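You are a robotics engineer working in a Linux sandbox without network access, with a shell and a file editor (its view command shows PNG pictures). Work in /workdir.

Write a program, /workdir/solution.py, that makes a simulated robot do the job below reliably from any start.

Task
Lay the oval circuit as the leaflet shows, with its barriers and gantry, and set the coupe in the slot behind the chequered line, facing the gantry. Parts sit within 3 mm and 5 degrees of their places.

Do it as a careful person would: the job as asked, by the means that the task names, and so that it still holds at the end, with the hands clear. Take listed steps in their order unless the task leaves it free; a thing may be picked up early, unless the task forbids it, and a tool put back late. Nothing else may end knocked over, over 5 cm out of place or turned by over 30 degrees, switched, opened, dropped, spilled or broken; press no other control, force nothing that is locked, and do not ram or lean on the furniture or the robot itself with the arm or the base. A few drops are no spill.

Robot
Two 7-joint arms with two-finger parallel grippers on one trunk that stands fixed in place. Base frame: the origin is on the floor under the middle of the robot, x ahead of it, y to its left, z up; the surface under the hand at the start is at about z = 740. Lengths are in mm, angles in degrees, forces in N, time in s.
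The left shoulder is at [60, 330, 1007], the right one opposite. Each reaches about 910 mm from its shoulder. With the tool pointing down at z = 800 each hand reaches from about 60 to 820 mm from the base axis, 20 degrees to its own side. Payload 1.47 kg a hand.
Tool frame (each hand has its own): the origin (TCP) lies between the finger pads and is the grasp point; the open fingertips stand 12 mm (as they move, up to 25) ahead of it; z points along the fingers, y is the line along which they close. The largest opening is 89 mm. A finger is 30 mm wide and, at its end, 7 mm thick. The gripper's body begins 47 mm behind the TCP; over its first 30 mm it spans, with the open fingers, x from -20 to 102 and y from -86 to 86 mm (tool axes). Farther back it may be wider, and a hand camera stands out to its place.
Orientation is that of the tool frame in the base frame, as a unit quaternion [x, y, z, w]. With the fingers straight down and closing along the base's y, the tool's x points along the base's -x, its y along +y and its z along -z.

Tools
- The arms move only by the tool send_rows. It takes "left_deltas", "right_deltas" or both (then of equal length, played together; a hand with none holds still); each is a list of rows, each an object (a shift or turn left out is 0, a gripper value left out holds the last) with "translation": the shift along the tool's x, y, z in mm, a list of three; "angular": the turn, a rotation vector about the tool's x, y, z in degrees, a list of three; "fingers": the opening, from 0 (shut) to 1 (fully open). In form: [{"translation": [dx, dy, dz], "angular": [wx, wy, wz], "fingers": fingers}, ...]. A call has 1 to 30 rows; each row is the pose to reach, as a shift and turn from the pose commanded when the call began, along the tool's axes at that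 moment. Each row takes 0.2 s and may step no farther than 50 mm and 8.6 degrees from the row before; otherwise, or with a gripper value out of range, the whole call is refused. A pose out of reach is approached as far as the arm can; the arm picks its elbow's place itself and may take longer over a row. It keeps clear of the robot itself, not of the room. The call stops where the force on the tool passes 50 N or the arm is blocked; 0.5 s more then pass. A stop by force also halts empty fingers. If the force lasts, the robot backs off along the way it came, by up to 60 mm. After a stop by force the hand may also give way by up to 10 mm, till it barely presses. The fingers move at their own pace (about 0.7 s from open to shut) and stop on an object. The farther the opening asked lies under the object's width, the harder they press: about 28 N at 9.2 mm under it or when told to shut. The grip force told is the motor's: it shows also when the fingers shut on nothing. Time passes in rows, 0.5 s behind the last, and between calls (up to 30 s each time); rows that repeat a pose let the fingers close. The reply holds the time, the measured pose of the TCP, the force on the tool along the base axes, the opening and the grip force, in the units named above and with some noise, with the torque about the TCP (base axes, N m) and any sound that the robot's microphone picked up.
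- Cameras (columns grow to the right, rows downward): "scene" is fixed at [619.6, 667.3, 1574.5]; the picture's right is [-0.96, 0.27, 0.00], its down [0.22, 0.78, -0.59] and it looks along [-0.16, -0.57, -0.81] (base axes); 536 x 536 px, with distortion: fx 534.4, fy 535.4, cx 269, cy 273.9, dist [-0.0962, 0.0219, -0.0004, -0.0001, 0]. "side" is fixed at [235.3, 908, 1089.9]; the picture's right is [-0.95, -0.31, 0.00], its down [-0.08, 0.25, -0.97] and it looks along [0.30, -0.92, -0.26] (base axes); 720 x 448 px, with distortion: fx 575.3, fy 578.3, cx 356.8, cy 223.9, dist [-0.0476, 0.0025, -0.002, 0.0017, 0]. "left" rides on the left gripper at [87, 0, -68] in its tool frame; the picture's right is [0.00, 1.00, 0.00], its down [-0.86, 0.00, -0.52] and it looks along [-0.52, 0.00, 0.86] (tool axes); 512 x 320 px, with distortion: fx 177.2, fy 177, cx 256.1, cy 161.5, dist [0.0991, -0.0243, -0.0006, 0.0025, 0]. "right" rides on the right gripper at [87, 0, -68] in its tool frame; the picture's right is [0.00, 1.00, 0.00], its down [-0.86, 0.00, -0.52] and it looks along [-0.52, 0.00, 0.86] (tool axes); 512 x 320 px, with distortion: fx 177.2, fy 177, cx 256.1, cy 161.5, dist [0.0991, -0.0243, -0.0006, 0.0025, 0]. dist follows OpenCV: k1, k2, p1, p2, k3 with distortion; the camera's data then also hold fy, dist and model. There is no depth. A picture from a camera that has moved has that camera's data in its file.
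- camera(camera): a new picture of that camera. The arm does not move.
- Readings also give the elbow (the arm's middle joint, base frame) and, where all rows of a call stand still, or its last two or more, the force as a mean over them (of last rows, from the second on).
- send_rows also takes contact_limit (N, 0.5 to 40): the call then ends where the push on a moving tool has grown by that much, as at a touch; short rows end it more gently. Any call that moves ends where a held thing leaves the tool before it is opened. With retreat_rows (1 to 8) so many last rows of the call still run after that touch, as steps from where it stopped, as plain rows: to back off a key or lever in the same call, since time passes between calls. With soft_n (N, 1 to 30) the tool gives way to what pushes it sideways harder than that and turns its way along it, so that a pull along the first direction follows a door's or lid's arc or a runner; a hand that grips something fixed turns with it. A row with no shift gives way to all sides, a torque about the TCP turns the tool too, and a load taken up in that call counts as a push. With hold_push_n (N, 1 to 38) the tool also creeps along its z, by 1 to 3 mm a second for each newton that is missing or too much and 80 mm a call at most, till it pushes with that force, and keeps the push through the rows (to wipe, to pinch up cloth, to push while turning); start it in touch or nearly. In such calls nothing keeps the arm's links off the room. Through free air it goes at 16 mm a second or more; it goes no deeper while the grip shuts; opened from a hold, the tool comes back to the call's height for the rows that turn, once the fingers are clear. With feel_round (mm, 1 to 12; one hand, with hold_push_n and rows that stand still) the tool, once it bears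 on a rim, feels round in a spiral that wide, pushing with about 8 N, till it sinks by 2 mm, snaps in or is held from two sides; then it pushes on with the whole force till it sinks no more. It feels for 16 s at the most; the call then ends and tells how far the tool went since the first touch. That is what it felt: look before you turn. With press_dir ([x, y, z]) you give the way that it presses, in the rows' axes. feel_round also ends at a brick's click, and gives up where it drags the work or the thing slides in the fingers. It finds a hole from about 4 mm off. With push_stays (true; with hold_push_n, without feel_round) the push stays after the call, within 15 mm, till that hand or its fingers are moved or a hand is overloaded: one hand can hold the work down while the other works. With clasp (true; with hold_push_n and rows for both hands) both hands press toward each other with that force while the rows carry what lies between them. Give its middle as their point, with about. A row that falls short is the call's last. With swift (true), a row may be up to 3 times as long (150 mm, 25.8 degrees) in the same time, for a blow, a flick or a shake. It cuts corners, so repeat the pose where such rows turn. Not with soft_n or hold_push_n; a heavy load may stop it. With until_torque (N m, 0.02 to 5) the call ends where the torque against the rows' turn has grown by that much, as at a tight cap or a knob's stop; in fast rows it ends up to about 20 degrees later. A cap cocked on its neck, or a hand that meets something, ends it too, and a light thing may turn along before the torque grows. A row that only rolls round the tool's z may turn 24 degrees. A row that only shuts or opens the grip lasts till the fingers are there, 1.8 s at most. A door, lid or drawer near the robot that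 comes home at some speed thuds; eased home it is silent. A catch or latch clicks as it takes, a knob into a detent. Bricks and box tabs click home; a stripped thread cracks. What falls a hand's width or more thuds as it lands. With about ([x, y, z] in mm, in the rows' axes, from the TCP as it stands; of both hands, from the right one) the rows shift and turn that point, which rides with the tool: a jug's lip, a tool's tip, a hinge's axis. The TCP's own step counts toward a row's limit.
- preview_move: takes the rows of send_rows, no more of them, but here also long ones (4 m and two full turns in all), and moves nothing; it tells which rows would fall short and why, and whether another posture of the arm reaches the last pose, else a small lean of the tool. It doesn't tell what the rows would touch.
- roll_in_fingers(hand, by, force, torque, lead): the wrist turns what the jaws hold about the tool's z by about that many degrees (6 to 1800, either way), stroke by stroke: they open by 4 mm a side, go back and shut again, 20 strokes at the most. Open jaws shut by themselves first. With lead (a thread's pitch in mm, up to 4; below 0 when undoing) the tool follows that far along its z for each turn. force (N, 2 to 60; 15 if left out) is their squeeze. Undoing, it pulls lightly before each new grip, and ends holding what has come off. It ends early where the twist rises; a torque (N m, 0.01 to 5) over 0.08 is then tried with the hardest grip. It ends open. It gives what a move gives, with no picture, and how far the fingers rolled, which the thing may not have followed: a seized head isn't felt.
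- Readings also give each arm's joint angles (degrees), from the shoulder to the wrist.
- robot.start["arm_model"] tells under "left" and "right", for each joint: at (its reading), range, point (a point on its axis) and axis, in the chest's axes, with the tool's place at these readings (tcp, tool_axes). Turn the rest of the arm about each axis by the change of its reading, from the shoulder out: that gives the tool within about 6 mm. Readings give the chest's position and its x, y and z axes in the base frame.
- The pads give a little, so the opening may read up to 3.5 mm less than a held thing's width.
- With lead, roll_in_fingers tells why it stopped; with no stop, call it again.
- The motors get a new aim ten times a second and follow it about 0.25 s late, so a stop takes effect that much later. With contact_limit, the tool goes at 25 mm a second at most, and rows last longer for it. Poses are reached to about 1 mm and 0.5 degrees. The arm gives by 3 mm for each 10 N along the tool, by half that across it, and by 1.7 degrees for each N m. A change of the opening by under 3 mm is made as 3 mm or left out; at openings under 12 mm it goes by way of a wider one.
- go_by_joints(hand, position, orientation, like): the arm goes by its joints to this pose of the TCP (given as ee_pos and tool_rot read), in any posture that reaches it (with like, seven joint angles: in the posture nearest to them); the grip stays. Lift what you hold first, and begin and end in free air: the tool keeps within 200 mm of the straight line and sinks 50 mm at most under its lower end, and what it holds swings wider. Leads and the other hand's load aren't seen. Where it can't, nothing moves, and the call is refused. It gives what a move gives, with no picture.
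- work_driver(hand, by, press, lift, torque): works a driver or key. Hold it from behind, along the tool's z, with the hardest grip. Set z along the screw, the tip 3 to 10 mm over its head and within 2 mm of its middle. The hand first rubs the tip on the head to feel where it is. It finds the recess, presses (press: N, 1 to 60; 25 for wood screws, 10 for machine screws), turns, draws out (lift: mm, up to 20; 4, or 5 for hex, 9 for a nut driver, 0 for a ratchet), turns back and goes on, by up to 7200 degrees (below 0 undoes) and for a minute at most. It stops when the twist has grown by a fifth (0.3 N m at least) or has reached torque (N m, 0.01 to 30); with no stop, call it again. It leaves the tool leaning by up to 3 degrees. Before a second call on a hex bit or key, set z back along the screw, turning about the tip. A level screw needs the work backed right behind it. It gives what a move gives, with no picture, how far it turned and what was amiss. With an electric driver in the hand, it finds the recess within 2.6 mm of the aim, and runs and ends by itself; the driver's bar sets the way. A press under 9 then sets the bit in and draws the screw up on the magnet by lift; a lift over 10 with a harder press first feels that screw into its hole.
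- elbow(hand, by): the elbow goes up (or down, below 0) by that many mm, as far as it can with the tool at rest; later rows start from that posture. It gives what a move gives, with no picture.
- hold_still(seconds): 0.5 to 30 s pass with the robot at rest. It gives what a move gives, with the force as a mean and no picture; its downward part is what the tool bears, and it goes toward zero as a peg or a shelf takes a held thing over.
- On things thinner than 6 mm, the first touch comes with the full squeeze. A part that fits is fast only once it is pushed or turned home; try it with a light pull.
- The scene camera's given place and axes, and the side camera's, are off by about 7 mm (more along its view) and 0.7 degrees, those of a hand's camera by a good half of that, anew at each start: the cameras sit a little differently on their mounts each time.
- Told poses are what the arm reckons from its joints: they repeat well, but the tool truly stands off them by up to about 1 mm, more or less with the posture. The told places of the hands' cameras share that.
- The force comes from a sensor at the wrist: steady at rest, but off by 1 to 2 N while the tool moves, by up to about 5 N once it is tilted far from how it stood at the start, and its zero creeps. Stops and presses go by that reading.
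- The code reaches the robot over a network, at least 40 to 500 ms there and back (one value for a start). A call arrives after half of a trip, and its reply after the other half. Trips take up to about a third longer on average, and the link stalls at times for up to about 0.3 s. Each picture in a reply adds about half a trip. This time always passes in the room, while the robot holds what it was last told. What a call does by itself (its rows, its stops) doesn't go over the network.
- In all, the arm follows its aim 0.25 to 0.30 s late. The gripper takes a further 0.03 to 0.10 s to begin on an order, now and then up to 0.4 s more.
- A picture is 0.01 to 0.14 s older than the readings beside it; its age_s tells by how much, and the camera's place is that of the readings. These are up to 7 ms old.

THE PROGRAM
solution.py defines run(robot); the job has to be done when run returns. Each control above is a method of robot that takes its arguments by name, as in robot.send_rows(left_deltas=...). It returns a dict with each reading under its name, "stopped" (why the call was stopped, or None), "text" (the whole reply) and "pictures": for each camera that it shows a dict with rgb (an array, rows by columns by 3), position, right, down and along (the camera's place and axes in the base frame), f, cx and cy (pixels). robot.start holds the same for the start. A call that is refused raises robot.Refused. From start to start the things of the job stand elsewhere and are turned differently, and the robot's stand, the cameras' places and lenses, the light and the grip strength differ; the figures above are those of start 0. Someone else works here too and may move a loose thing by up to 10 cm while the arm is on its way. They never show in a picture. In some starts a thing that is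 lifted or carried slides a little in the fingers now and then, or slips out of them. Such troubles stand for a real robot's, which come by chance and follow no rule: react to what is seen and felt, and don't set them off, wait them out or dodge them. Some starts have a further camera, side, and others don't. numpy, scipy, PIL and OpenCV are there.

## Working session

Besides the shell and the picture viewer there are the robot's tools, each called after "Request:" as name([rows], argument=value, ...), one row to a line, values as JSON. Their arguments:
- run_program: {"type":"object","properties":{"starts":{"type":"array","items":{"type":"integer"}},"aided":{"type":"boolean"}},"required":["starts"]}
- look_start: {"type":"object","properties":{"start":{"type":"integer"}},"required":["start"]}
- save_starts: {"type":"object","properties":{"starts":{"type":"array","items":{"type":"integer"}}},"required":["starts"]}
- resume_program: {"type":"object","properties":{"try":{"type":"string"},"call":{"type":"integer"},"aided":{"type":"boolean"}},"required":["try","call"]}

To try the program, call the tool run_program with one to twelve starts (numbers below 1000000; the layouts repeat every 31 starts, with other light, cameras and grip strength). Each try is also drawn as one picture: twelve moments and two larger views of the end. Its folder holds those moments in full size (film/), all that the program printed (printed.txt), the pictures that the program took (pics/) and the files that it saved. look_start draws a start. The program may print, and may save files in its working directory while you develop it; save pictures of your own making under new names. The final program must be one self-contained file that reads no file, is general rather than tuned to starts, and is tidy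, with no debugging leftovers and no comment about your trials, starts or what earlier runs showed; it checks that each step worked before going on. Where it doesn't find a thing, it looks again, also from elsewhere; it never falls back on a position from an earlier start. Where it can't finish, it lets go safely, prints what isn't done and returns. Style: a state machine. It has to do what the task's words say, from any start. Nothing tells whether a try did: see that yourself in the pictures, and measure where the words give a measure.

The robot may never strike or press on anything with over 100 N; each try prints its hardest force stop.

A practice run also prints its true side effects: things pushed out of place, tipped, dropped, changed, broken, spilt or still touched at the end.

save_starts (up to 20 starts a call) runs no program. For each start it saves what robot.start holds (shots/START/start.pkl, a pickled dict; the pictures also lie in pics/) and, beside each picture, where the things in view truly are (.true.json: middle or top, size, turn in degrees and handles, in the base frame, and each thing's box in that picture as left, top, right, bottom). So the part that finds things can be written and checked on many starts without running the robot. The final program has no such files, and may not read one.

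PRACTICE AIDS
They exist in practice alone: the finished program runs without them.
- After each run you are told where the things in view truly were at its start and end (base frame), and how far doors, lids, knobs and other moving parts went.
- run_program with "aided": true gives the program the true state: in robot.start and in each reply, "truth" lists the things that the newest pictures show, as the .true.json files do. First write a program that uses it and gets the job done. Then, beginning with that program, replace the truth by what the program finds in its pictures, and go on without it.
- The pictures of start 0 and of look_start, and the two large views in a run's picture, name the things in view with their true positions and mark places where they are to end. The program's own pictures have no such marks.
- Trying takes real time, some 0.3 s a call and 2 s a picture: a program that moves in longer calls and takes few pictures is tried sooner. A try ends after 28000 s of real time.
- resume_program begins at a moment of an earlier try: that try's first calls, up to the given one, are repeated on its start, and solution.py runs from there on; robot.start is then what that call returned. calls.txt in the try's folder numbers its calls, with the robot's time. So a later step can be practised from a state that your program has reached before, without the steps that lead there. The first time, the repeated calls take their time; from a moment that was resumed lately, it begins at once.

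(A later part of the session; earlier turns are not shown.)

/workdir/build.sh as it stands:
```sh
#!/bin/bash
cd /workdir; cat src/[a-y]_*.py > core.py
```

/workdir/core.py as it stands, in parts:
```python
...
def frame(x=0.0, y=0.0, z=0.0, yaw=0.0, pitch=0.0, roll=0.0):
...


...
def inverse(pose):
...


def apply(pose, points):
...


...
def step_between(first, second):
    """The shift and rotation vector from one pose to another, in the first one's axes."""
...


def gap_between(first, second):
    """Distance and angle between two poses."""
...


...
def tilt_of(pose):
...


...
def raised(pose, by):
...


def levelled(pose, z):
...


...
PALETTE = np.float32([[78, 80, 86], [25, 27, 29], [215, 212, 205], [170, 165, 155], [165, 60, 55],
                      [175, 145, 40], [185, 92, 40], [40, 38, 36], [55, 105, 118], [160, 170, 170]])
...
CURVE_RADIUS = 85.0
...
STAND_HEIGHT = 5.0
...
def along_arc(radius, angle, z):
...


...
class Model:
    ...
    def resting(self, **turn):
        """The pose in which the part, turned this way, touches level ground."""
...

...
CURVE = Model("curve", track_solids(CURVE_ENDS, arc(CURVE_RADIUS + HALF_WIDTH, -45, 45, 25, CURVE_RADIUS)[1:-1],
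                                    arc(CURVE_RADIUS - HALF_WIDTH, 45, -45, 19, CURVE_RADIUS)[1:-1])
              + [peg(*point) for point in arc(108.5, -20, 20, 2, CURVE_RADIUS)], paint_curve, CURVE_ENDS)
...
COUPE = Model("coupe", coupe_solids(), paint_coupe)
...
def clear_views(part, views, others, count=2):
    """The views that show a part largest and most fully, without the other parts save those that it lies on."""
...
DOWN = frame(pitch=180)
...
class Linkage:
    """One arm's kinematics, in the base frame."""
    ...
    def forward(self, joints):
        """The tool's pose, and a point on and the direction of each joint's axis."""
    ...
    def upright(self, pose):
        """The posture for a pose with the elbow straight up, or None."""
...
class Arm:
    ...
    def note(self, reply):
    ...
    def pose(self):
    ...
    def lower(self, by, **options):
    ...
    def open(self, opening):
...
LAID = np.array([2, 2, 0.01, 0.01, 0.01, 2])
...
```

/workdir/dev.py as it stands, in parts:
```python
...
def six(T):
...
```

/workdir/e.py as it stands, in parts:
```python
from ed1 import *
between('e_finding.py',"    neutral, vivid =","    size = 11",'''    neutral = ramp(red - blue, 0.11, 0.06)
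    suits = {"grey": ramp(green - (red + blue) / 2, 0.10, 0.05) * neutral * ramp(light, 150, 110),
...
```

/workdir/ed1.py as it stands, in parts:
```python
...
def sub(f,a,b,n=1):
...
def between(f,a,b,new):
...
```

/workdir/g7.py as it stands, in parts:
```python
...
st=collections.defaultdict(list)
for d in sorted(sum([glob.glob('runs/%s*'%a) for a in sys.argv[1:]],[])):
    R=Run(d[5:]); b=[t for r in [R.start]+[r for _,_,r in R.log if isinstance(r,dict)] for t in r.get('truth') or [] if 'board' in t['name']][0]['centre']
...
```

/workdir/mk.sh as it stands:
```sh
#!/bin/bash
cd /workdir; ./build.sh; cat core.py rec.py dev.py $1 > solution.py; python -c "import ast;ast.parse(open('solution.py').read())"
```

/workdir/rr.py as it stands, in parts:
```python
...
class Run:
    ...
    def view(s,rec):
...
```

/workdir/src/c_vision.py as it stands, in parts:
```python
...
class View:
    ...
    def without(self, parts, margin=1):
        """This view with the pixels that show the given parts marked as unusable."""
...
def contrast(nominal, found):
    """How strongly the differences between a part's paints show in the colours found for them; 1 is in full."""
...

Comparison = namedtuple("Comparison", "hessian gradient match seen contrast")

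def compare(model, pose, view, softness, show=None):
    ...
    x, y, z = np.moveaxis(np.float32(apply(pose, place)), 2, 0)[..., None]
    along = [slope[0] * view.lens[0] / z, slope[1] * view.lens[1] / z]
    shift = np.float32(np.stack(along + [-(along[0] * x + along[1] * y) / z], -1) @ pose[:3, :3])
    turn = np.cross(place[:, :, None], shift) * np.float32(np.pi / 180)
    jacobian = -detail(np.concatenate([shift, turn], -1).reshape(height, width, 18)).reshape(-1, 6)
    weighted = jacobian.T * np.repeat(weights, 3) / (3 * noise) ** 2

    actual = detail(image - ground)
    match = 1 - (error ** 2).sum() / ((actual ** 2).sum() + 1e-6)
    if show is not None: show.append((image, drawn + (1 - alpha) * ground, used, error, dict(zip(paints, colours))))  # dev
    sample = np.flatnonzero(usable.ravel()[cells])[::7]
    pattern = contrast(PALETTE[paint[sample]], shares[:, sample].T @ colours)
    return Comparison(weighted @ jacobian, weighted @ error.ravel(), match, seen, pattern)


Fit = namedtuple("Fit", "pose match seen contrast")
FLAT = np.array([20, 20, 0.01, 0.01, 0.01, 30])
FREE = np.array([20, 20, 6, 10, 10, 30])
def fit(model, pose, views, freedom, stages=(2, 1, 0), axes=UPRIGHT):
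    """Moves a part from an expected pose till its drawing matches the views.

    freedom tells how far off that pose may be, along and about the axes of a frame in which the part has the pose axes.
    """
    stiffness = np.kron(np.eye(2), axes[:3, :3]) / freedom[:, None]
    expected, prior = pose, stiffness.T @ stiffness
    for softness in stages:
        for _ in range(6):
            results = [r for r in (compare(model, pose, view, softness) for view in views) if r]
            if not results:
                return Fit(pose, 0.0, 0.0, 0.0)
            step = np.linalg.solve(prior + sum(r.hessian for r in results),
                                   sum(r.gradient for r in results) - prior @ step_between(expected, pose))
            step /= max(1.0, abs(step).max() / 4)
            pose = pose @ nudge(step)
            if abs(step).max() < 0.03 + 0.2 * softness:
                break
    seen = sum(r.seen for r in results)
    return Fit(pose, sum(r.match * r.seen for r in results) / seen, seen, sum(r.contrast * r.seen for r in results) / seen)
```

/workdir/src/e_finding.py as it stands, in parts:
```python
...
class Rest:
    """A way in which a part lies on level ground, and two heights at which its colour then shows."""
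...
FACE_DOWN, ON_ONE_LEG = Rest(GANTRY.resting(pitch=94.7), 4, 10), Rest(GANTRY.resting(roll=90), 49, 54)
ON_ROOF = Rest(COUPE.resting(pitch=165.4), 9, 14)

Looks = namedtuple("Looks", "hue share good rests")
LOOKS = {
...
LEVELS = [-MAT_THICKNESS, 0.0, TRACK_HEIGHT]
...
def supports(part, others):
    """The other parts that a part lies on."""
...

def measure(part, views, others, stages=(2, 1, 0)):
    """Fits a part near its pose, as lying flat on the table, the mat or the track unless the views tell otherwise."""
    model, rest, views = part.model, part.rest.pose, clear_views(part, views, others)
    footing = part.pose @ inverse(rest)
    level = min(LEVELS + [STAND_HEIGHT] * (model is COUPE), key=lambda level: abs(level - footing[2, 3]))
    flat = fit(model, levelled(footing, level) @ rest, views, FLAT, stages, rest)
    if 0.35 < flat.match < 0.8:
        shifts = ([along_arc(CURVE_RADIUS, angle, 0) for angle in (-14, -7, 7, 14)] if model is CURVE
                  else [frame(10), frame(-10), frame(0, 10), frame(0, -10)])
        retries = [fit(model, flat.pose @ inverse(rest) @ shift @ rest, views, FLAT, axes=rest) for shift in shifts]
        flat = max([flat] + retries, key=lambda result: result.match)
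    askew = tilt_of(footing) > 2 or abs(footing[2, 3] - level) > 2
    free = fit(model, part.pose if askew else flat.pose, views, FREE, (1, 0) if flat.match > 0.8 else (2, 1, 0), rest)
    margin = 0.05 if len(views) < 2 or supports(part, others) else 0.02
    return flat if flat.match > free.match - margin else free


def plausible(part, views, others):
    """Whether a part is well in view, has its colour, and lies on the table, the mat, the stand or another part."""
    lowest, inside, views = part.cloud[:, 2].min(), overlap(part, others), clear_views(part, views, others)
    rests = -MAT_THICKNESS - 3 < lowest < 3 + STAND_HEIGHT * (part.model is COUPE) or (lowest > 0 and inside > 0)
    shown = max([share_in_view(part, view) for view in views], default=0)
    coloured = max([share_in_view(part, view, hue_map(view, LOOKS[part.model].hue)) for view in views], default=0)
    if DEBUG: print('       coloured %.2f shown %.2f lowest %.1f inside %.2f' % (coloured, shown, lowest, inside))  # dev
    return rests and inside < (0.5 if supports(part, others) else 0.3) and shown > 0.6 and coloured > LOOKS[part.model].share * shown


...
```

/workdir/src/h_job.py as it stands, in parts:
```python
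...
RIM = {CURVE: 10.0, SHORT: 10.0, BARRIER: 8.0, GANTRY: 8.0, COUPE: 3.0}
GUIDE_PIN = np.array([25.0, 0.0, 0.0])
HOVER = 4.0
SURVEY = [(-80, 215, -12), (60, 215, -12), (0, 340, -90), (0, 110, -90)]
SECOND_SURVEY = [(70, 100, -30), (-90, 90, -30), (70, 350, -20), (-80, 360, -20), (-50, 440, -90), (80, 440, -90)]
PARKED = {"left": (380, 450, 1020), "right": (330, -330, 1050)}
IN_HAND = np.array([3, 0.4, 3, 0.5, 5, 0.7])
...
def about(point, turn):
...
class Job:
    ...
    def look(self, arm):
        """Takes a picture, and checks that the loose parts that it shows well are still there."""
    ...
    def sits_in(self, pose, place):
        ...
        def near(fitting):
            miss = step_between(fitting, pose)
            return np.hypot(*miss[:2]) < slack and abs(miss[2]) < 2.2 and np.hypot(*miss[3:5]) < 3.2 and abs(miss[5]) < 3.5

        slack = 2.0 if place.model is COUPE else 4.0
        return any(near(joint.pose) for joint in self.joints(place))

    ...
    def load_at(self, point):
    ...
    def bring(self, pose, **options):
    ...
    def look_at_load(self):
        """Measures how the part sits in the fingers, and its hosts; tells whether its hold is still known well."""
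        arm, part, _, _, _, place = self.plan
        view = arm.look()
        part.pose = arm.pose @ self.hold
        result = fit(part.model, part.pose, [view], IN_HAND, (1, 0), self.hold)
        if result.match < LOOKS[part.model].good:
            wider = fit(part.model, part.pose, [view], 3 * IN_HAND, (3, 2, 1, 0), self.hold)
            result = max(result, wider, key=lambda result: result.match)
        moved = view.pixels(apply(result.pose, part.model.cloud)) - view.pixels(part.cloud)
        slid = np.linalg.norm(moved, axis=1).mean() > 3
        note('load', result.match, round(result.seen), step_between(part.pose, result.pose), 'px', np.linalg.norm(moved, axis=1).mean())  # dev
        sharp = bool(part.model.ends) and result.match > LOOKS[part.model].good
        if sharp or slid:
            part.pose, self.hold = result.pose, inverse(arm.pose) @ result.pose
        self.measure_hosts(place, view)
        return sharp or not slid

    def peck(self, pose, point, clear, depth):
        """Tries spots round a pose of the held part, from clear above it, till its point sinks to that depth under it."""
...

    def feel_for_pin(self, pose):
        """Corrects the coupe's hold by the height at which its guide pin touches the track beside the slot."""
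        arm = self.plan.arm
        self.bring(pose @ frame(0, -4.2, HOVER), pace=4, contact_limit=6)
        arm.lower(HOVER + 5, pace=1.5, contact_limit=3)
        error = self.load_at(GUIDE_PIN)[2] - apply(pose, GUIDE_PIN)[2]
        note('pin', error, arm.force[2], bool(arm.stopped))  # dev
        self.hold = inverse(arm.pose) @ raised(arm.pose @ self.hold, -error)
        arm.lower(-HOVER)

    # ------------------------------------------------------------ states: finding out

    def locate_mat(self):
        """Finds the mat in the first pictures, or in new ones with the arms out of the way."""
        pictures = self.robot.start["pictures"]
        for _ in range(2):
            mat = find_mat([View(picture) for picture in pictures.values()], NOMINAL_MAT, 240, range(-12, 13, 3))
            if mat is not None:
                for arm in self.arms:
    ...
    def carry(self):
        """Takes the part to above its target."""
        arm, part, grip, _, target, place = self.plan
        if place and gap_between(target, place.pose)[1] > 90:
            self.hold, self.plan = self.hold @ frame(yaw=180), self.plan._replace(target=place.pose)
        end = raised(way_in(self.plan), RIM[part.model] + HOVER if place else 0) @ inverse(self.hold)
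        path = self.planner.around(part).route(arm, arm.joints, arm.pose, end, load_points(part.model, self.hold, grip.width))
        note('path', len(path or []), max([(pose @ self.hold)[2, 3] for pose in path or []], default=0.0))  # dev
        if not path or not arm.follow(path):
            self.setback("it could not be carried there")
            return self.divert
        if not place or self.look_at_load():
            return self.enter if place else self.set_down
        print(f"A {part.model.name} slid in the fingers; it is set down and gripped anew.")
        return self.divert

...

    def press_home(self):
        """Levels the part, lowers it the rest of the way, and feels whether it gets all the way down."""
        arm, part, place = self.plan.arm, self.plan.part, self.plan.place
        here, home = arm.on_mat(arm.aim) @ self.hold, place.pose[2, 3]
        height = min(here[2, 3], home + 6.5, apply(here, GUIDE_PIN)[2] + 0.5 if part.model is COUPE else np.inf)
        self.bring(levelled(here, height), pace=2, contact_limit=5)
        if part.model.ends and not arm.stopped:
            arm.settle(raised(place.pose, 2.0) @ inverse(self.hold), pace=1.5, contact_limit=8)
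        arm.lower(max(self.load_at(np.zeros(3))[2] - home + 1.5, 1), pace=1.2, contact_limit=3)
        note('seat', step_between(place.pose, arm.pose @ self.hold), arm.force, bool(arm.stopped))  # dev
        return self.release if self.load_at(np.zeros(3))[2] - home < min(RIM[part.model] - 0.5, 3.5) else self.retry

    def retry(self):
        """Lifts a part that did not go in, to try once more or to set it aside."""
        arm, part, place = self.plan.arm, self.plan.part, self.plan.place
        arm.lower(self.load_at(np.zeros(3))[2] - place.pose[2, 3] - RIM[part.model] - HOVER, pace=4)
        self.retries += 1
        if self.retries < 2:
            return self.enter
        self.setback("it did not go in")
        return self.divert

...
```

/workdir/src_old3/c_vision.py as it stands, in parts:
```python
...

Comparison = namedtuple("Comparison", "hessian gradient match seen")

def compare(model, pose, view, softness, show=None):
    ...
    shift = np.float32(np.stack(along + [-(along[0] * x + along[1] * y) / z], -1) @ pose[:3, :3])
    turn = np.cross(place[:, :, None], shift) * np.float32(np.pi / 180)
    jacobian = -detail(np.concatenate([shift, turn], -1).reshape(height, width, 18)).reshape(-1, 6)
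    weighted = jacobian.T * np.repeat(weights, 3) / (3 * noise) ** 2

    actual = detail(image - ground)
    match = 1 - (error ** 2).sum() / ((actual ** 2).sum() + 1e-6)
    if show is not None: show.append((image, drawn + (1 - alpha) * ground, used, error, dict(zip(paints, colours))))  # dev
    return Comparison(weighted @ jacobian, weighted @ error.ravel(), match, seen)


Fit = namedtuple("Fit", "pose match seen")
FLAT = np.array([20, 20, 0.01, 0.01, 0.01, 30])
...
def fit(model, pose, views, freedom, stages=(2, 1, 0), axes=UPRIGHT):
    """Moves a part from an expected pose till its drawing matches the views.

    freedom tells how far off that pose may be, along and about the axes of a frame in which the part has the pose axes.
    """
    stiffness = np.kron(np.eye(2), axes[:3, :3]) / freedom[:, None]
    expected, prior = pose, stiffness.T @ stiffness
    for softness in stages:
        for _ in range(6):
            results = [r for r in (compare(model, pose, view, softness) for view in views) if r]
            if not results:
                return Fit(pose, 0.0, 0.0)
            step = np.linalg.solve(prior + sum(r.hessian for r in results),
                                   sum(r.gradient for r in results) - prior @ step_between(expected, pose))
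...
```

View /workdir/v/c1.png

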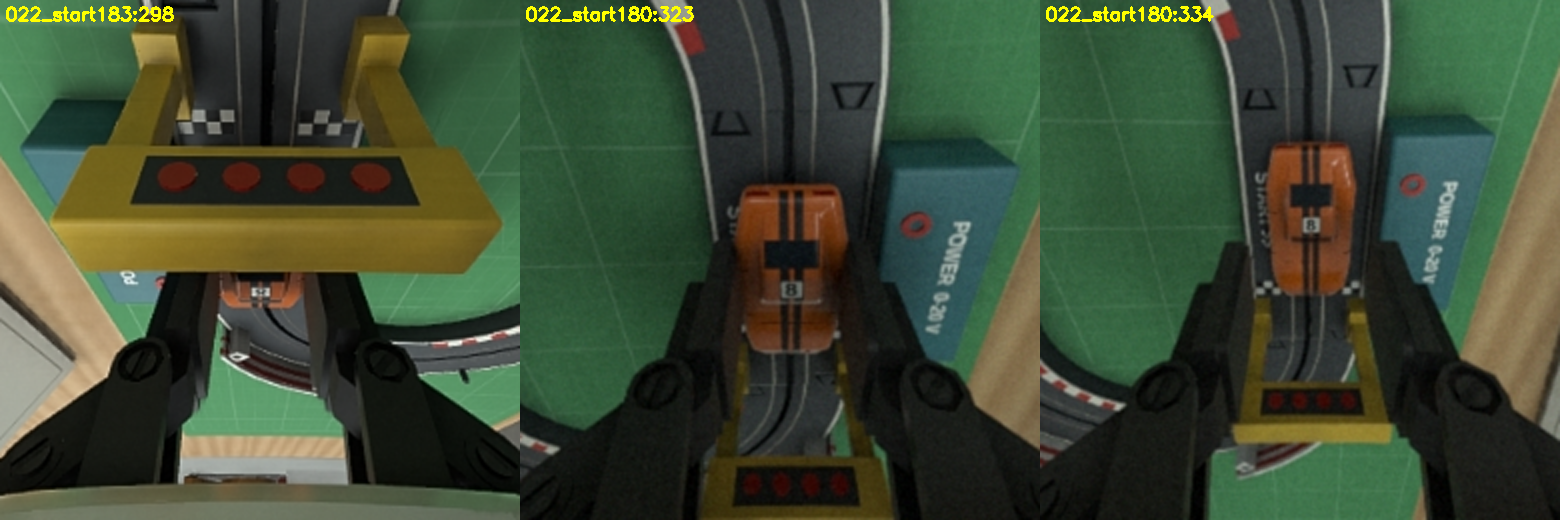

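```bash
cd /workdir; ./build.sh; cat > g8.py <<'EOF'
"""coupe on the track: free fit pitch vs truth tilt"""
from rr import *
PIN=frame(z=1.15,pitch=-3.3)
for d in sorted(sum([glob.glob('runs/%s*'%a) for a in sys.argv[1:]],[])):
    try: R=Run(d[5:])
    except Exception: continue
    for rec in R.records:
        if rec['kind']!='examine' or rec['parts'][rec['part']][0]!='coupe': continue
        parts=R.parts(rec['parts']); p=parts[rec['part']]; others=[q for q in parts if q is not p]
        if abs(p.pose[2,3]-5)<2 or p.toppled: continue
        views=[R.view(x) for x in rec['views']]
        T=[t for v in views for t in v.truth or [] if 'coupe' in t['name']]
        vs=clear_views(p,views,others)
        lev=10 if p.pose[2,3]>7 else 0
        a=fit(COUPE,levelled(p.pose,lev),vs,FLAT)
        if a.match<0.5: continue
        b=fit(COUPE,a.pose@PIN,vs,FLAT,(1,0),PIN)
        f=fit(COUPE,a.pose,vs,FREE,(1,0))
        print(d[5:].replace('_start','s'),rec['state'][:5],len(vs),'lev',lev,'tilt',T[-1]['tilt'] if T else '?','| flat %.3f pin-flat %+.3f free-flat %+.3f'%(a.match,b.match-a.match,f.match-a.match),'z %.2f pitch %.2f roll %.2f'%(f.pose[2,3]-lev,*six(f.pose)[4:]))
EOF
python g8.py 022 021 020 019 018 017 2>&1 | tail -70
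```

```text
018s17 check 2 lev 0 tilt 3 | flat 0.691 pin-flat +0.033 free-flat +0.037 z 1.18 pitch -3.52 roll 0.66
018s17 appro 2 lev 0 tilt 3 | flat 0.651 pin-flat +0.035 free-flat +0.035 z 1.17 pitch -3.64 roll 0.79
018s17 appro 2 lev 0 tilt 3 | flat 0.713 pin-flat +0.044 free-flat +0.045 z 1.24 pitch -3.50 roll -0.01
018s17 check 2 lev 10 tilt 0 | flat 0.677 pin-flat -0.080 free-flat -0.006 z 0.14 pitch -0.24 roll -0.39
018s17 inspe 2 lev 10 tilt 0 | flat 0.700 pin-flat -0.042 free-flat +0.000 z 0.23 pitch -0.10 roll -0.81
018s18 check 2 lev 10 tilt 0 | flat 0.699 pin-flat -0.081 free-flat -0.002 z 0.12 pitch -0.20 roll -0.34
018s18 inspe 2 lev 10 tilt 0 | flat 0.705 pin-flat -0.069 free-flat +0.003 z 0.07 pitch 0.62 roll -0.69
018s19 appro 2 lev 10 tilt 3 | flat 0.660 pin-flat -0.109 free-flat +0.057 z -1.13 pitch 3.25 roll -0.43
018s19 check 2 lev 10 tilt 0 | flat 0.675 pin-flat -0.040 free-flat -0.001 z 0.05 pitch 0.45 roll -0.23
018s19 inspe 2 lev 10 tilt 0 | flat 0.703 pin-flat -0.062 free-flat +0.002 z 0.03 pitch 0.84 roll -0.71
018s20 appro 2 lev 0 tilt 3 | flat 0.708 pin-flat +0.046 free-flat +0.047 z 1.12 pitch -3.40 roll -0.03
018s20 check 2 lev 10 tilt 0 | flat 0.686 pin-flat -0.097 free-flat -0.001 z 0.05 pitch -0.06 roll 0.16
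018s20 inspe 2 lev 10 tilt 0 | flat 0.714 pin-flat -0.052 free-flat +0.004 z 0.35 pitch -0.01 roll -0.96
018s20 inspe 2 lev 10 tilt 0 | flat 0.715 pin-flat -0.054 free-flat +0.002 z 0.22 pitch 0.06 roll -1.12
018s21 inspe 2 lev 10 tilt 0 | flat 0.701 pin-flat -0.071 free-flat +0.002 z 0.12 pitch 0.03 roll -0.26
018s22 appro 2 lev 0 tilt 3 | flat 0.772 pin-flat +0.036 free-flat +0.037 z 1.11 pitch -3.74 roll -0.25
018s22 check 2 lev 10 tilt 0 | flat 0.756 pin-flat -0.043 free-flat +0.004 z 0.12 pitch -0.67 roll -0.48
018s22 inspe 2 lev 10 tilt 0 | flat 0.722 pin-flat -0.072 free-flat -0.001 z 0.01 pitch 0.60 roll -0.18
018s23 check 2 lev 10 tilt 0 | flat 0.662 pin-flat -0.034 free-flat +0.002 z 0.11 pitch 0.39 roll -2.35
018s23 inspe 2 lev 10 tilt 0 | flat 0.816 pin-flat -0.085 free-flat +0.019 z 0.09 pitch 0.13 roll 2.60
018s24 check 2 lev 0 tilt 3 | flat 0.614 pin-flat +0.036 free-flat +0.039 z 1.38 pitch -2.87 roll -0.77
018s24 appro 2 lev 0 tilt 3 | flat 0.646 pin-flat +0.038 free-flat +0.042 z 1.37 pitch -3.70 roll -1.63
018s24 appro 2 lev 0 tilt 3 | flat 0.611 pin-flat +0.034 free-flat +0.046 z 1.62 pitch -3.71 roll -1.75
018s24 check 2 lev 10 tilt 0 | flat 0.713 pin-flat -0.050 free-flat -0.000 z 0.46 pitch -0.63 roll -0.72
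018s24 inspe 2 lev 10 tilt 0 | flat 0.774 pin-flat -0.057 free-flat +0.011 z 0.31 pitch -0.06 roll 1.56
018s26 check 2 lev 0 tilt 3 | flat 0.665 pin-flat +0.041 free-flat +0.042 z 1.18 pitch -3.49 roll -0.04
018s26 appro 2 lev 0 tilt 3 | flat 0.674 pin-flat +0.047 free-flat +0.045 z 1.12 pitch -3.46 roll 0.46
018s26 check 1 lev 10 tilt 0 | flat 0.724 pin-flat -0.013 free-flat -0.013 z 0.47 pitch -0.10 roll -1.88
018s26 inspe 2 lev 10 tilt 0 | flat 0.732 pin-flat -0.049 free-flat +0.002 z 0.30 pitch 0.11 roll -1.18
022s155 check 2 lev 10 tilt 0 | flat 0.728 pin-flat -0.054 free-flat -0.004 z 0.19 pitch -0.29 roll -0.64
022s155 inspe 2 lev 10 tilt 0 | flat 0.686 pin-flat -0.046 free-flat +0.007 z 0.25 pitch 0.38 roll -0.79
022s158 check 2 lev 10 tilt 0 | flat 0.743 pin-flat -0.069 free-flat -0.001 z 0.24 pitch -0.07 roll 0.06
022s158 inspe 2 lev 10 tilt 0 | flat 0.708 pin-flat -0.044 free-flat +0.007 z 0.04 pitch 0.74 roll -0.29
022s160 check 2 lev 10 tilt 0 | flat 0.758 pin-flat -0.062 free-flat -0.003 z 0.23 pitch -0.20 roll -0.43
022s160 inspe 2 lev 10 tilt 0 | flat 0.675 pin-flat -0.036 free-flat +0.014 z 0.21 pitch 0.84 roll -1.32
022s162 check 2 lev 10 tilt 0 | flat 0.694 pin-flat -0.043 free-flat -0.003 z 0.09 pitch -0.31 roll -0.83
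022s162 inspe 2 lev 10 tilt 0 | flat 0.643 pin-flat -0.057 free-flat +0.007 z 0.09 pitch 0.70 roll -1.25
022s165 check 2 lev 0 tilt 3 | flat 0.565 pin-flat +0.048 free-flat +0.049 z 1.16 pitch -3.44 roll 0.87
022s165 appro 2 lev 0 tilt 3 | flat 0.687 pin-flat +0.033 free-flat +0.037 z 1.29 pitch -3.86 roll 1.16
022s165 check 2 lev 10 tilt 0 | flat 0.737 pin-flat -0.081 free-flat -0.005 z 0.29 pitch -0.44 roll -0.73
022s165 inspe 2 lev 10 tilt 0 | flat 0.732 pin-flat -0.039 free-flat -0.001 z 0.31 pitch -0.01 roll -0.88
022s167 check 2 lev 0 tilt 3 | flat 0.744 pin-flat +0.061 free-flat +0.061 z 1.26 pitch -3.47 roll 0.68
022s167 appro 2 lev 0 tilt 3 | flat 0.667 pin-flat +0.035 free-flat +0.034 z 1.26 pitch -3.38 roll 0.52
022s167 check 2 lev 10 tilt 0 | flat 0.740 pin-flat -0.076 free-flat -0.001 z 0.19 pitch -0.34 roll -0.19
022s167 inspe 2 lev 10 tilt 0 | flat 0.763 pin-flat -0.049 free-flat +0.001 z 0.21 pitch 0.15 roll 0.10
022s178 check 1 lev 10 tilt 0 | flat 0.725 pin-flat -0.009 free-flat -0.015 z 0.25 pitch -0.71 roll -2.81
022s178 inspe 2 lev 10 tilt 0 | flat 0.805 pin-flat -0.078 free-flat +0.027 z 0.12 pitch 0.17 roll 2.78
022s180 check 2 lev 10 tilt 3 | flat 0.697 pin-flat +0.038 free-flat +0.038 z 1.41 pitch -3.72 roll -0.43
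022s180 inspe 2 lev 10 tilt 3 | flat 0.672 pin-flat +0.036 free-flat +0.039 z 1.18 pitch -2.30 roll -0.72
022s182 check 2 lev 0 tilt 3 | flat 0.735 pin-flat +0.041 free-flat +0.039 z 1.13 pitch -3.47 roll 0.07
022s182 appro 2 lev 0 tilt 3 | flat 0.701 pin-flat +0.040 free-flat +0.041 z 1.27 pitch -3.21 roll -0.00
022s182 check 2 lev 10 tilt 0 | flat 0.742 pin-flat -0.036 free-flat +0.002 z 0.15 pitch -0.09 roll -1.20
022s182 inspe 2 lev 10 tilt 0 | flat 0.718 pin-flat -0.057 free-flat +0.001 z -0.04 pitch 1.09 roll -0.69
022s182 inspe 2 lev 10 tilt 0 | flat 0.709 pin-flat -0.054 free-flat +0.001 z 0.02 pitch 0.92 roll -0.78
022s182 inspe 2 lev 10 tilt 0 | flat 0.712 pin-flat -0.054 free-flat +0.003 z 0.09 pitch 1.02 roll -0.46
022s183 appro 2 lev 0 tilt 3 | flat 0.741 pin-flat +0.037 free-flat +0.035 z 1.24 pitch -3.41 roll 0.10
022s183 check 2 lev 10 tilt 0 | flat 0.712 pin-flat -0.091 free-flat +0.000 z 0.18 pitch -0.11 roll -0.41
022s183 inspe 2 lev 10 tilt 0 | flat 0.717 pin-flat -0.048 free-flat +0.005 z 0.27 pitch -0.03 roll -0.84
022s183 inspe 2 lev 10 tilt 0 | flat 0.726 pin-flat -0.046 free-flat +0.002 z 0.23 pitch -0.10 roll -0.78
022s183 inspe 2 lev 10 tilt 0 | flat 0.718 pin-flat -0.049 free-flat +0.004 z 0.28 pitch 0.04 roll -0.74
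022s184 check 2 lev 0 tilt 3 | flat 0.743 pin-flat +0.081 free-flat +0.083 z 1.20 pitch -3.36 roll 0.93
022s184 appro 2 lev 0 tilt 3 | flat 0.617 pin-flat +0.112 free-flat +0.114 z 1.13 pitch -3.13 roll 0.67
022s184 check 2 lev 0 tilt 3 | flat 0.647 pin-flat +0.056 free-flat +0.056 z 0.96 pitch -2.96 roll -0.12
022s184 appro 2 lev 0 tilt 3 | flat 0.641 pin-flat +0.052 free-flat +0.052 z 1.05 pitch -3.06 roll 0.12
022s184 check 2 lev 10 tilt 0 | flat 0.667 pin-flat -0.060 free-flat +0.003 z -0.04 pitch 0.39 roll -0.32
022s184 inspe 2 lev 10 tilt 0 | flat 0.702 pin-flat -0.068 free-flat +0.003 z 0.03 pitch -0.03 roll -0.60
022s185 appro 2 lev 0 tilt 9 | flat 0.566 pin-flat +0.062 free-flat +0.174 z 2.76 pitch -0.08 roll -8.70
022s185 appro 2 lev 0 tilt 3 | flat 0.736 pin-flat +0.039 free-flat +0.038 z 1.29 pitch -3.56 roll -0.33
022s185 check 2 lev 10 tilt 0 | flat 0.747 pin-flat -0.070 free-flat -0.001 z 0.29 pitch -0.14 roll -0.31
022s185 inspe 2 lev 10 tilt 0 | flat 0.738 pin-flat -0.026 free-flat +0.005 z 0.42 pitch 0.02 roll -1.35
```

```bash
cd /workdir; cat > g9.py <<'EOF'
"""host fits: how far they move, by stages"""
from rr import *
import collections
st=collections.defaultdict(list); bad=[]
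for d in sorted(sum([glob.glob('runs/%s*'%a) for a in sys.argv[1:]],[])):
    R=Run(d[5:]); first=None
    for rec in R.records:
        if rec['kind']!='host' or rec['parts'][rec['part']][0]!='terminal track': continue
        parts=R.parts(rec['parts']); p=parts[rec['part']]; others=[q for q in parts if q is not p]
        if first is None: first=p.pose
        v=R.view(rec['views'][0]).without(others)
        rs=[fit(p.model,p.pose,[v],LAID,s) for s in ((2,1,0),(1,0))]
        r0=fit(p.model,first,[v],LAID,(0,))
        if rs[0].seen<3500: continue
        phase=sum(q.place is not None for q in parts)
        xs=[step_between(first,r.pose)[0] for r in rs+[r0]]
        st[phase].append(xs+[rs[0].match])
        if abs(xs[0])>1.0 or abs(xs[1])>1.0: print(d[5:],rec['call'],rec['state'],phase,'prior %.2f'%step_between(first,p.pose)[0],np.round(xs,2),np.round([r.match for r in rs+[r0]],3),round(rs[0].seen))
for k in sorted(st): print(k,len(st[k]),np.sqrt(np.mean(np.square(st[k]),0)).round(2))
EOF
python g9.py 022 2>&1 | tail -50
```

```text
022_start182 607 enter 11 prior -0.15 [-2.45  0.55  0.66] [0.59 0.64 0.63] 6506
022_start183 323 enter 11 prior -0.28 [-2.58 -0.07  0.25] [0.57 0.61 0.62] 7333
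022_start183 337 check 11 prior -2.58 [-1.76 -1.83 -0.05] [0.56 0.56 0.67] 5962
1 35 [0.08 0.08 0.07 0.84]
2 36 [0.42 0.35 0.1  0.64]
10 2 [0.14 0.15 0.2  0.72]
11 34 [0.69 0.37 0.22 0.71]
12 35 [0.28 0.27 0.32 0.71]
```

```bash
cd /workdir; rm -rf src_old4; cp -r src src_old4; cat ed1.py; cat > /tmp/e1.py <<'EOF'
import sys; sys.path.insert(0,'/workdir')
from ed1 import *
# contrast folded into the match
sub('c_vision','Comparison = namedtuple("Comparison", "hessian gradient match seen contrast")','Comparison = namedtuple("Comparison", "hessian gradient match seen")')
sub('c_vision','''    match = 1 - (error ** 2).sum() / ((actual ** 2).sum() + 1e-6)
''','''    match = 1 - (error ** 2).sum() / ((actual ** 2).sum() + 1e-6)
    sample = np.flatnonzero(usable.ravel()[cells])[::7]
    match *= np.clip(contrast(PALETTE[paint[sample]], shares[:, sample].T @ colours) / 0.3, 0, 1)
''')
sub('c_vision','''    sample = np.flatnonzero(usable.ravel()[cells])[::7]
    pattern = contrast(PALETTE[paint[sample]], shares[:, sample].T @ colours)
    return Comparison(weighted @ jacobian, weighted @ error.ravel(), match, seen, pattern)
''','''    return Comparison(weighted @ jacobian, weighted @ error.ravel(), match, seen)
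''')
sub('c_vision','Fit = namedtuple("Fit", "pose match seen contrast")','Fit = namedtuple("Fit", "pose match seen")')
sub('c_vision','return Fit(pose, 0.0, 0.0, 0.0)','return Fit(pose, 0.0, 0.0)')
sub('c_vision',', seen, sum(r.contrast * r.seen for r in results) / seen)',', seen)')
EOF
python /tmp/e1.py; grep -n "def sub" -A6 ed1.py | head; git -C /workdir status 2>/dev/null | head -1; diff <(cat src_old4/c_*.py) src/c_vision.py
```

```text
import re
def sub(f,a,b,n=1):
    s=open('src/'+f).read(); assert s.count(a)>=1,(f,a); assert n!=1 or s.count(a)==1,(f,a,s.count(a)); open('src/'+f,'w').write(s.replace(a,b))
def between(f,a,b,new):
    s=open('src/'+f).read(); i=s.index(a); j=s.index(b,i) if b else len(s); open('src/'+f,'w').write(s[:i]+new+s[j:])
2:def sub(f,a,b,n=1):
3-    s=open('src/'+f).read(); assert s.count(a)>=1,(f,a); assert n!=1 or s.count(a)==1,(f,a,s.count(a)); open('src/'+f,'w').write(s.replace(a,b))
4-def between(f,a,b,new):
5-    s=open('src/'+f).read(); i=s.index(a); j=s.index(b,i) if b else len(s); open('src/'+f,'w').write(s[:i]+new+s[j:])Traceback (most recent call last):
  File "/tmp/e1.py", line 4, in <module>
    sub('c_vision','Comparison = namedtuple("Comparison", "hessian gradient match seen contrast")','Comparison = namedtuple("Comparison", "hessian gradient match seen")')
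    ~~~^^^^^^^^^^^^^^^^^^^^^^^^^^^^^^^^^^^^^^^^^^^^^^^^^^^^^^^^^^^^^^^^^^^^^^^^^^^^^^^^^^^^^^^^^^^^^^^^^^^^^^^^^^^^^^^^^^^^^^^^^^^^^^^^^^^^^^^^^^^^^^^^^^^^^^^^^^^^^^^^^^^
  File "/workdir/ed1.py", line 3, in sub
    s=open('src/'+f).read(); assert s.count(a)>=1,(f,a); assert n!=1 or s.count(a)==1,(f,a,s.count(a)); open('src/'+f,'w').write(s.replace(a,b))
      ~~~~^^^^^^^^^^
FileNotFoundError: [Errno 2] No such file or directory: 'src/c_vision'
```

```bash
cd /workdir; sed -i "s/sub('c_vision',/sub('c_vision.py',/" /tmp/e1.py; cat >> /tmp/e1.py <<'EOF'
between('e_finding.py','def measure(part','def plausible','''def best_fit(*results):
    return max(results, key=lambda result: result.match)


def measure(part, views, others, stages=(2, 1, 0)):
    """Fits a part near its pose, as lying flat on the table, the mat or the track unless the views tell otherwise."""
    model, rest, views = part.model, part.rest.pose, clear_views(part, views, others)
    footing = part.pose @ inverse(rest)
    level = min(LEVELS + [STAND_HEIGHT] * (model is COUPE), key=lambda level: abs(level - footing[2, 3]))
    flat = first = fit(model, levelled(footing, level) @ rest, views, FLAT, stages, rest)
    if 0.35 < flat.match < 0.8:
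        shifts = ([along_arc(CURVE_RADIUS, angle, 0) for angle in (-14, -7, 7, 14)] if model is CURVE
                  else [frame(10), frame(-10), frame(0, 10), frame(0, -10)])
        flat = best_fit(flat, *(fit(model, flat.pose @ inverse(rest) @ shift @ rest, views, FLAT, axes=rest) for shift in shifts))
    if model is COUPE and not part.toppled:
        flat = best_fit(flat, fit(model, flat.pose @ ON_PIN, views, FLAT, (1, 0), ON_PIN))
    askew = tilt_of(footing) > 2 or abs(footing[2, 3] - level) > 2
    starts = [part.pose] if askew else [flat.pose] + [first.pose] * (gap_between(first.pose, flat.pose)[0] > 3)
    free = best_fit(*(fit(model, pose, views, FREE, (1, 0) if flat.match > 0.8 else (2, 1, 0), rest) for pose in starts))
    margin = 0.05 if len(views) < 2 or supports(part, others) else 0.02
    return flat if flat.match > free.match - margin else free


''')
sub('e_finding.py','''ON_ROOF = Rest(COUPE.resting(pitch=165.4), 9, 14)
''','''ON_ROOF = Rest(COUPE.resting(pitch=165.4), 9, 14)
ON_PIN = frame(z=1.15, pitch=-3.3)
''')
sub('h_job.py','''            result = max(result, wider, key=lambda result: result.match)
''','''            result = best_fit(result, wider)
''')
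EOF
python /tmp/e1.py; cat q5.py; python q5.py 022_start165 1 16
```

```text
from off import *
s,log=pickle.load(open(f'runs/{sys.argv[1]}/log.pkl','rb'))
L={n:Linkage(s,n) for n in('left','right')}
for i,(n,kw,r) in enumerate(log,1):
    if int(sys.argv[2])<=i<=int(sys.argv[3]) and n!='camera' and isinstance(r,dict):
        a=kw.get('hand') or ('left' if 'left_deltas' in kw else 'right'); j=np.array(r[a+'_joint angles'])
        print(i,n[:2],a[0],np.int32(r[a+'_ee_pos']),'elb',np.int32(r[a+'_elbow']),'wr',np.int32(L[a].forward(j)[1][5]),np.int32(j))
print(L['right'].limits.T)
1 go r [ 379 -188 1081] elb [  -1 -378 1293] wr [ 313 -226 1327] [ 33 -25  -8 122  -2  82 -43]
2 go l [559 339 880] elb [ 169  328 1283] wr [ 483  336 1127] [  2  11  -3 117   0  50 166]
4 go r [ 375 -212 1077] elb [ -15 -377 1291] wr [ 308 -244 1324] [ 28 -27  -6 124  -2  83 -13]
5 go l [696 338 881] elb [ 279  326 1207] wr [ 620  334 1128] [  1  37  -3  78   2  64 166]
7 go r [ 330 -330 1049] elb [ -94 -327 1260] wr [ 254 -328 1295] [  0 -41   0 138   0  83 154]
8 go l [636 463 881] elb [ 238  370 1241] wr [ 562  445 1128] [-12  27   0  93   0  58  76]
10 go l [638 234 881] elb [ 237  300 1245] wr [ 563  247 1127] [ 9 26  0 95  0 57 99]
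12 go l [ 379  450 1019] elb [ -19  299 1292] wr [ 308  423 1266] [-21 -26   0 133   0  72 134]
13 go r [559 -89 881] elb [ 200 -269 1262] wr [ 491 -123 1127] [  21   21    4  104   -2   54 -164]
15 go r [699 -90 880] elb [ 302 -241 1157] wr [ 628 -116 1127] [  19   49    2   58   -1   72 -170]
[[-175. -116. -175.   -3. -175.  -95. -175.]
 [ 175.  118.  175.  181.  175.  178.  175.]]
```

```bash
cd /workdir; ./build.sh; cat > g10.py <<'EOF'
"""right elbow's least distance (mat y) along joint moves, old park vs new"""
from off import *
for d in sorted(sum([glob.glob('runs/%s*'%a) for a in sys.argv[1:]],[])):
    s,log=pickle.load(open(d+'/log.pkl','rb')); L=Linkage(s,'right')
    b=[t for r in [s]+[r for _,_,r in log if isinstance(r,dict)] for t in r.get('truth') or [] if 'board' in t['name']][0]['centre']
    out=[]
    for park in (None,(410,-330,1050),(440,-330,1060)):
        P=None if park is None else L.upright(frame(*park,yaw=25)@DOWN)
        j=np.array(s['right_joint angles']); worst=(999,0); rest=(999,0)
        for i,(n,kw,r) in enumerate(log,1):
            if not isinstance(r,dict): continue
            if n=='go_by_joints' and kw['hand']=='right':
                k=np.array(kw['like'])
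                if P is not None and abs(kw['position'][2]-1050)<3: k=P
                worst=min(worst,(min(L.forward(j+(k-j)*t)[1][3][1] for t in np.linspace(0,1,21))-b[1],i)); j=k
            elif 'right_deltas' in kw:
                j=np.array(r['right_joint angles']); rest=min(rest,(L.forward(j)[1][3][1]-b[1],i))
        out.append('%.0f@%d'%worst)
    print(d[5:],'mat',b[:2],'start elbow %.0f'%(L.forward(np.array(s['right_joint angles']))[1][3][1]-b[1]),np.int32(s['right_joint angles'][:4]),out,'rows %.0f@%d'%rest, np.int32(P))
EOF
python g10.py 022 018
```

```text
018_start14 mat [540.0, 75.0] start elbow -377 [ 27   0   5 110] ['-426@328', '-413@328', '-409@328'] rows -420@446 [  0 -19   0 121   0  78 155]
018_start15 mat [590.0, -75.0] start elbow -442 [ 86 -45 -48 115] ['-442@1', '-442@1', '-442@1'] rows -338@347 [  0 -19   0 121   0  78 155]
018_start16 mat [540.0, -75.0] start elbow -417 [ 76 -39 -42 122] ['-417@1', '-417@1', '-417@1'] rows -308@367 [  0 -19   0 121   0  78 155]
018_start17 mat [640.0, 125.0] start elbow -460 [ 37 -11   1 113] ['-482@1', '-469@1', '-464@1'] rows -472@335 [  0 -19   0 121   0  78 155]
018_start18 mat [490.0, -25.0] start elbow -477 [ 74 -42 -40 120] ['-477@1', '-477@1', '-477@1'] rows -316@442 [  0 -19   0 121   0  78 155]
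018_start19 mat [590.0, -25.0] start elbow -446 [ 78 -34 -43 117] ['-446@1', '-446@1', '-446@1'] rows -398@364 [  0 -19   0 121   0  78 155]
018_start20 mat [490.0, 75.0] start elbow -419 [ 52  -9 -24 121] ['-451@1', '-439@86', '-439@86'] rows -397@88 [  0 -19   0 121   0  78 155]
018_start21 mat [590.0, 75.0] start elbow -465 [ 83 -17 -52 123] ['-494@1', '-471@1', '-466@1'] rows -401@194 [  0 -19   0 121   0  78 154]
018_start22 mat [590.0, -75.0] start elbow -435 [ 73 -44 -39 122] ['-435@1', '-435@1', '-435@1'] rows -352@32 [  0 -19   0 121   0  78 154]
018_start23 mat [640.0, -75.0] start elbow -340 [ 69 -20 -55 118] ['-349@1', '-340@1', '-340@1'] rows -312@241 [  0 -19   0 121   0  78 155]
018_start24 mat [640.0, 75.0] start elbow -277 [ 65  31 -79  99] ['-443@1', '-424@1', '-418@1'] rows -405@90 [  0 -19   0 121   0  78 154]
018_start26 mat [590.0, 125.0] start elbow -400 [13 19 25 81] ['-468@130', '-460@255', '-458@255'] rows -450@101 [  0 -19   0 121   0  78 155]
022_start155 mat [540.0, 25.0] start elbow -380 [ 46 -15  -8 113] ['-396@1', '-382@1', '-380@1'] rows -375@330 [  0 -19   0 121   0  78 155]
022_start158 mat [540.0, -75.0] start elbow -407 [ 98 -37 -63 121] ['-416@1', '-408@1', '-407@1'] rows -303@319 [  0 -19   0 121   0  78 154]
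022_start160 mat [490.0, 75.0] start elbow -392 [ 28  -5   0 114] ['-426@222', '-423@37', '-423@37'] rows -425@39 [  0 -19   0 121   0  78 154]
022_start162 mat [540.0, 75.0] start elbow -475 [ 63 -18 -45 126] ['-486@1', '-475@1', '-475@1'] rows -413@93 [  0 -19   0 121   0  78 155]
022_start165 mat [640.0, 125.0] start elbow -493 [ 50 -17 -12 114] ['-505@1', '-493@1', '-493@1'] rows -478@308 [  0 -19   0 121   0  78 155]
022_start167 mat [590.0, 125.0] start elbow -426 [15  2 14 97] ['-469@82', '-461@82', '-458@82'] rows -455@203 [  0 -19   0 121   0  78 155]
022_start178 mat [640.0, -75.0] start elbow -442 [ 80 -45 -47 116] ['-442@1', '-442@1', '-442@1'] rows -312@244 [  0 -19   0 121   0  78 154]
022_start180 mat [490.0, -25.0] start elbow -409 [ 83 -26 -48 115] ['-418@1', '-409@1', '-409@1'] rows -355@208 [  0 -19   0 121   0  78 155]
022_start182 mat [590.0, -25.0] start elbow -392 [-76  21  94 110] ['-392@1', '-392@1', '-392@1'] rows -372@30 [  0 -19   0 121   0  78 154]
022_start183 mat [590.0, 25.0] start elbow -442 [ 82 -23 -49 118] ['-457@1', '-443@1', '-442@1'] rows -372@72 [  0 -19   0 121   0  78 154]
022_start184 mat [540.0, 125.0] start elbow -423 [ 29   1   5 107] ['-471@235', '-461@235', '-458@235'] rows -456@83 [  0 -19   0 121   0  78 154]
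022_start185 mat [540.0, 75.0] start elbow -389 [ 36  -6   5 102] ['-425@137', '-413@1', '-409@1'] rows -401@216 [  0 -19   0 121   0  78 155]
```

```bash
cd /workdir; cat > /tmp/e2.py <<'EOF'
import sys; sys.path.insert(0,'/workdir')
from ed1 import *
sub('h_job.py','"right": (330, -330, 1050)','"right": (435, -330, 1060)')
sub('h_job.py','''            return np.hypot(*miss[:2]) < slack and abs(miss[2]) < 2.2 and np.hypot(*miss[3:5]) < 3.2 and abs(miss[5]) < 3.5

        slack = 2.0 if place.model is COUPE else 4.0
''','''            return np.hypot(*miss[:2]) < shift and abs(miss[2]) < 2.2 and np.hypot(*miss[3:5]) < tilt and abs(miss[5]) < 3.5

        shift, tilt = (2.0, 1.8) if place.model is COUPE else (4.0, 3.2)
''')
between('h_job.py','    def feel_for_pin','    # ------------------------------------------------------------ states: finding out','''    def feel_for_pin(self, pose):
        """Corrects the coupe's hold by the height at which its guide pin touches the track; tells whether it did touch."""
        arm = self.plan.arm
        self.bring(pose @ frame(0, -4.2, HOVER), pace=4, contact_limit=6)
        arm.lower(HOVER + 4, pace=1.5, contact_limit=3)
        touched, error = bool(arm.stopped), self.load_at(GUIDE_PIN)[2] - apply(pose, GUIDE_PIN)[2]
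        note('pin', error, arm.force[2], bool(arm.stopped))  # dev
        if touched:
            self.hold = inverse(arm.pose) @ raised(arm.pose @ self.hold, -error)
        arm.lower(-HOVER)
        return touched

''')
between('h_job.py','        if not place or self.look_at_load():','    def press_home','''        if not place:
            return self.set_down
        if self.look_at_load():
            return self.enter_slot if part.model is COUPE else self.enter
        print(f"A {part.model.name} slid in the fingers; it is set down and gripped anew.")
        return self.divert

    # ------------------------------------------------------------ states: putting down

    def enter(self):
        """Feels the part into its joints or onto its pegs; a piece between two others goes in end by end."""
        place, rim = self.plan.place, RIM[self.plan.part.model]
        self.bring(raised(self.joints(place)[0].pose, rim + HOVER), pace=8, contact_limit=6)
        if not self.look_at_load():
            return self.divert
        joints = sorted(self.joints(place), key=lambda joint: apply(self.hold, joint.point)[0])
        lean = frame(pitch=LEAN * np.sign(joints[0].point[0]) * (len(joints) > 1))
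        for (point, pose), clear in zip(joints, (2.5, 1.7)):
            if not self.peck(raised(pose, rim) @ about(point, lean), point, clear, 2.4 if len(joints) > 1 else 3.0):
                return self.retry
        return self.press_home

    def enter_slot(self):
        """Feels the coupe's guide pin into the slot, nose down."""
        pose = raised(self.joints(self.plan.place)[0].pose, RIM[COUPE])
        self.bring(raised(pose, HOVER), pace=8, contact_limit=6)
        self.plan.arm.look()
        pose = pose @ about(GUIDE_PIN, frame(pitch=LEAN))
        return self.press_home if self.feel_for_pin(pose) and self.peck(pose, GUIDE_PIN, 2.5, 3.0) else self.retry

''')
sub('h_job.py','HOVER = 4.0\n','HOVER, LEAN = 4.0, 3.5\n')
sub('h_job.py','''        if self.retries < 2:
            return self.enter
''','''        if self.retries < 2 and part.model is not COUPE:
            return self.enter
''')
sub('e_finding.py','and shown > 0.6 and','and shown > 0.45 and')
EOF
python /tmp/e2.py; ./mk.sh; (python q2.py 022_start182 barrier 0 | tail -40 | cut -c1-200) 
```

```text
Traceback (most recent call last):
  File "/workdir/q2.py", line 7, in <module>
    f=search(m,s['count'],views,known,area,s['hints'])
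  File "/workdir/core.py", line 818, in search
    result = measure(guess, views, known, (3, 2, 1, 0))
  File "/workdir/core.py", line 782, in measure
    starts = [part.pose] if askew else [flat.pose] + [first.pose] * (gap_between(first.pose, flat.pose)[0] > 3)
                                                     ~~~~~~~~~~~~~^~~~~~~~~~~~~~~~~~~~~~~~~~~~~~~~~~~~~~~~~~~~~
TypeError: can't multiply sequence by non-int of type 'numpy.bool'
```

```bash
cd /workdir; (python q2.py 022_start183 barrier 0 | tail -30 | cut -c1-200) 
```

```text
Traceback (most recent call last):
  File "/workdir/q2.py", line 7, in <module>
    f=search(m,s['count'],views,known,area,s['hints'])
  File "/workdir/core.py", line 818, in search
    result = measure(guess, views, known, (3, 2, 1, 0))
  File "/workdir/core.py", line 782, in measure
    starts = [part.pose] if askew else [flat.pose] + [first.pose] * (gap_between(first.pose, flat.pose)[0] > 3)
                                                     ~~~~~~~~~~~~~^~~~~~~~~~~~~~~~~~~~~~~~~~~~~~~~~~~~~~~~~~~~~
TypeError: can't multiply sequence by non-int of type 'numpy.bool'
```

```bash
cd /workdir; cat > /tmp/e3.py <<'EOF'
import sys; sys.path.insert(0,'/workdir')
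from ed1 import *
sub('e_finding.py','[flat.pose] + [first.pose] * (gap_between(first.pose, flat.pose)[0] > 3)','[flat.pose, first.pose] if gap_between(first.pose, flat.pose)[0] > 3 else [flat.pose]')
EOF
python /tmp/e3.py; ./mk.sh; F='s/ +/ /g; s/-?0\.0*e?[-+0-9]* / 0 /g'; (python q2.py 022_start182 barrier 0 > /tmp/a182.txt 2>&1 &) ; python q2.py 022_start183 barrier 0 > /tmp/a183.txt 2>&1; sleep 5; grep -v coloured /tmp/a182.txt | tr -s ' ' | cut -c1-170 | tail -12; echo; grep -v coloured /tmp/a183.txt | tr -s ' ' | cut -c1-170 | tail -12
```

```text
 barrier [ 135. -190. 0. -90. 0. 0.] [ 133.18 -189.65 0. -90.03 0. 0. ] 0.96 1918 0.0 True
 barrier [135. 190. 0. -90. 0. 0.] [133.34 190.38 0. -90. 0. 0. ] 0.94 2127 0.0 True
 barrier [ 135. -334. 0. -90. 0. 0.] [ 133.3 -334.64 0. -89.99 -0. 0. ] 0.95 799 0.0 True
 barrier [ 153. -262. 0. 90. 0. 0.] [ 155.69 -265.47 10.09 89.29 -0.84 9.48] 0.2 509 0.16 False
 barrier [-169. -270. 0. 75. 0. 0.] [-165.99 -270.51 -0. 77.84 -0. -0. ] 0.06 1155 0.0 False
 barrier [ 135. -260. 0. -90. 0. 0.] [ 150.95 -230.21 4.07 -76.18 -13.72 36.58] 0.52 418 0.18 False
 barrier [ 121. -342. 0. 142.5 0. 0. ] [ 121. -341.43 -0. 145.76 -0. -0. ] 0.04 1069 0.38 False
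 barrier [-155. -432. 0. -172.5 0. 0. ] [-158.03 -431.08 -0. -168.01 -0. -0. ] 0.01 1059 0.0 False
 barrier [133. 336. 0. -90. 0. 0.] [133.07 335.9 0. -90.92 -0. 0. ] 0.92 406 0.0 True
truth (array([140., 190., 8.]), -90.0, 0)

 barrier [ 135. -190. 0. -90. 0. 0.] [ 133.24 -189.94 -0. -89.96 0. -0. ] 0.89 1045 0.0 True
 barrier [135. 190. 0. -90. 0. 0.] [133.35 190.45 0. -90.06 -0. 0. ] 0.96 2185 0.0 True
 barrier [135. 334. 0. -90. 0. 0.] [133.44 335.29 -0. -90.03 0. -0. ] 0.94 1582 0.0 True
 barrier [ 155. -328. 0. -45. 0. 0.] [ 157.34 -328.9 -1.32 -40.64 2.5 -14.15] 0.94 1084 0.0 True
truth (array([140., 190., 8.]), -90.0, 0)
```

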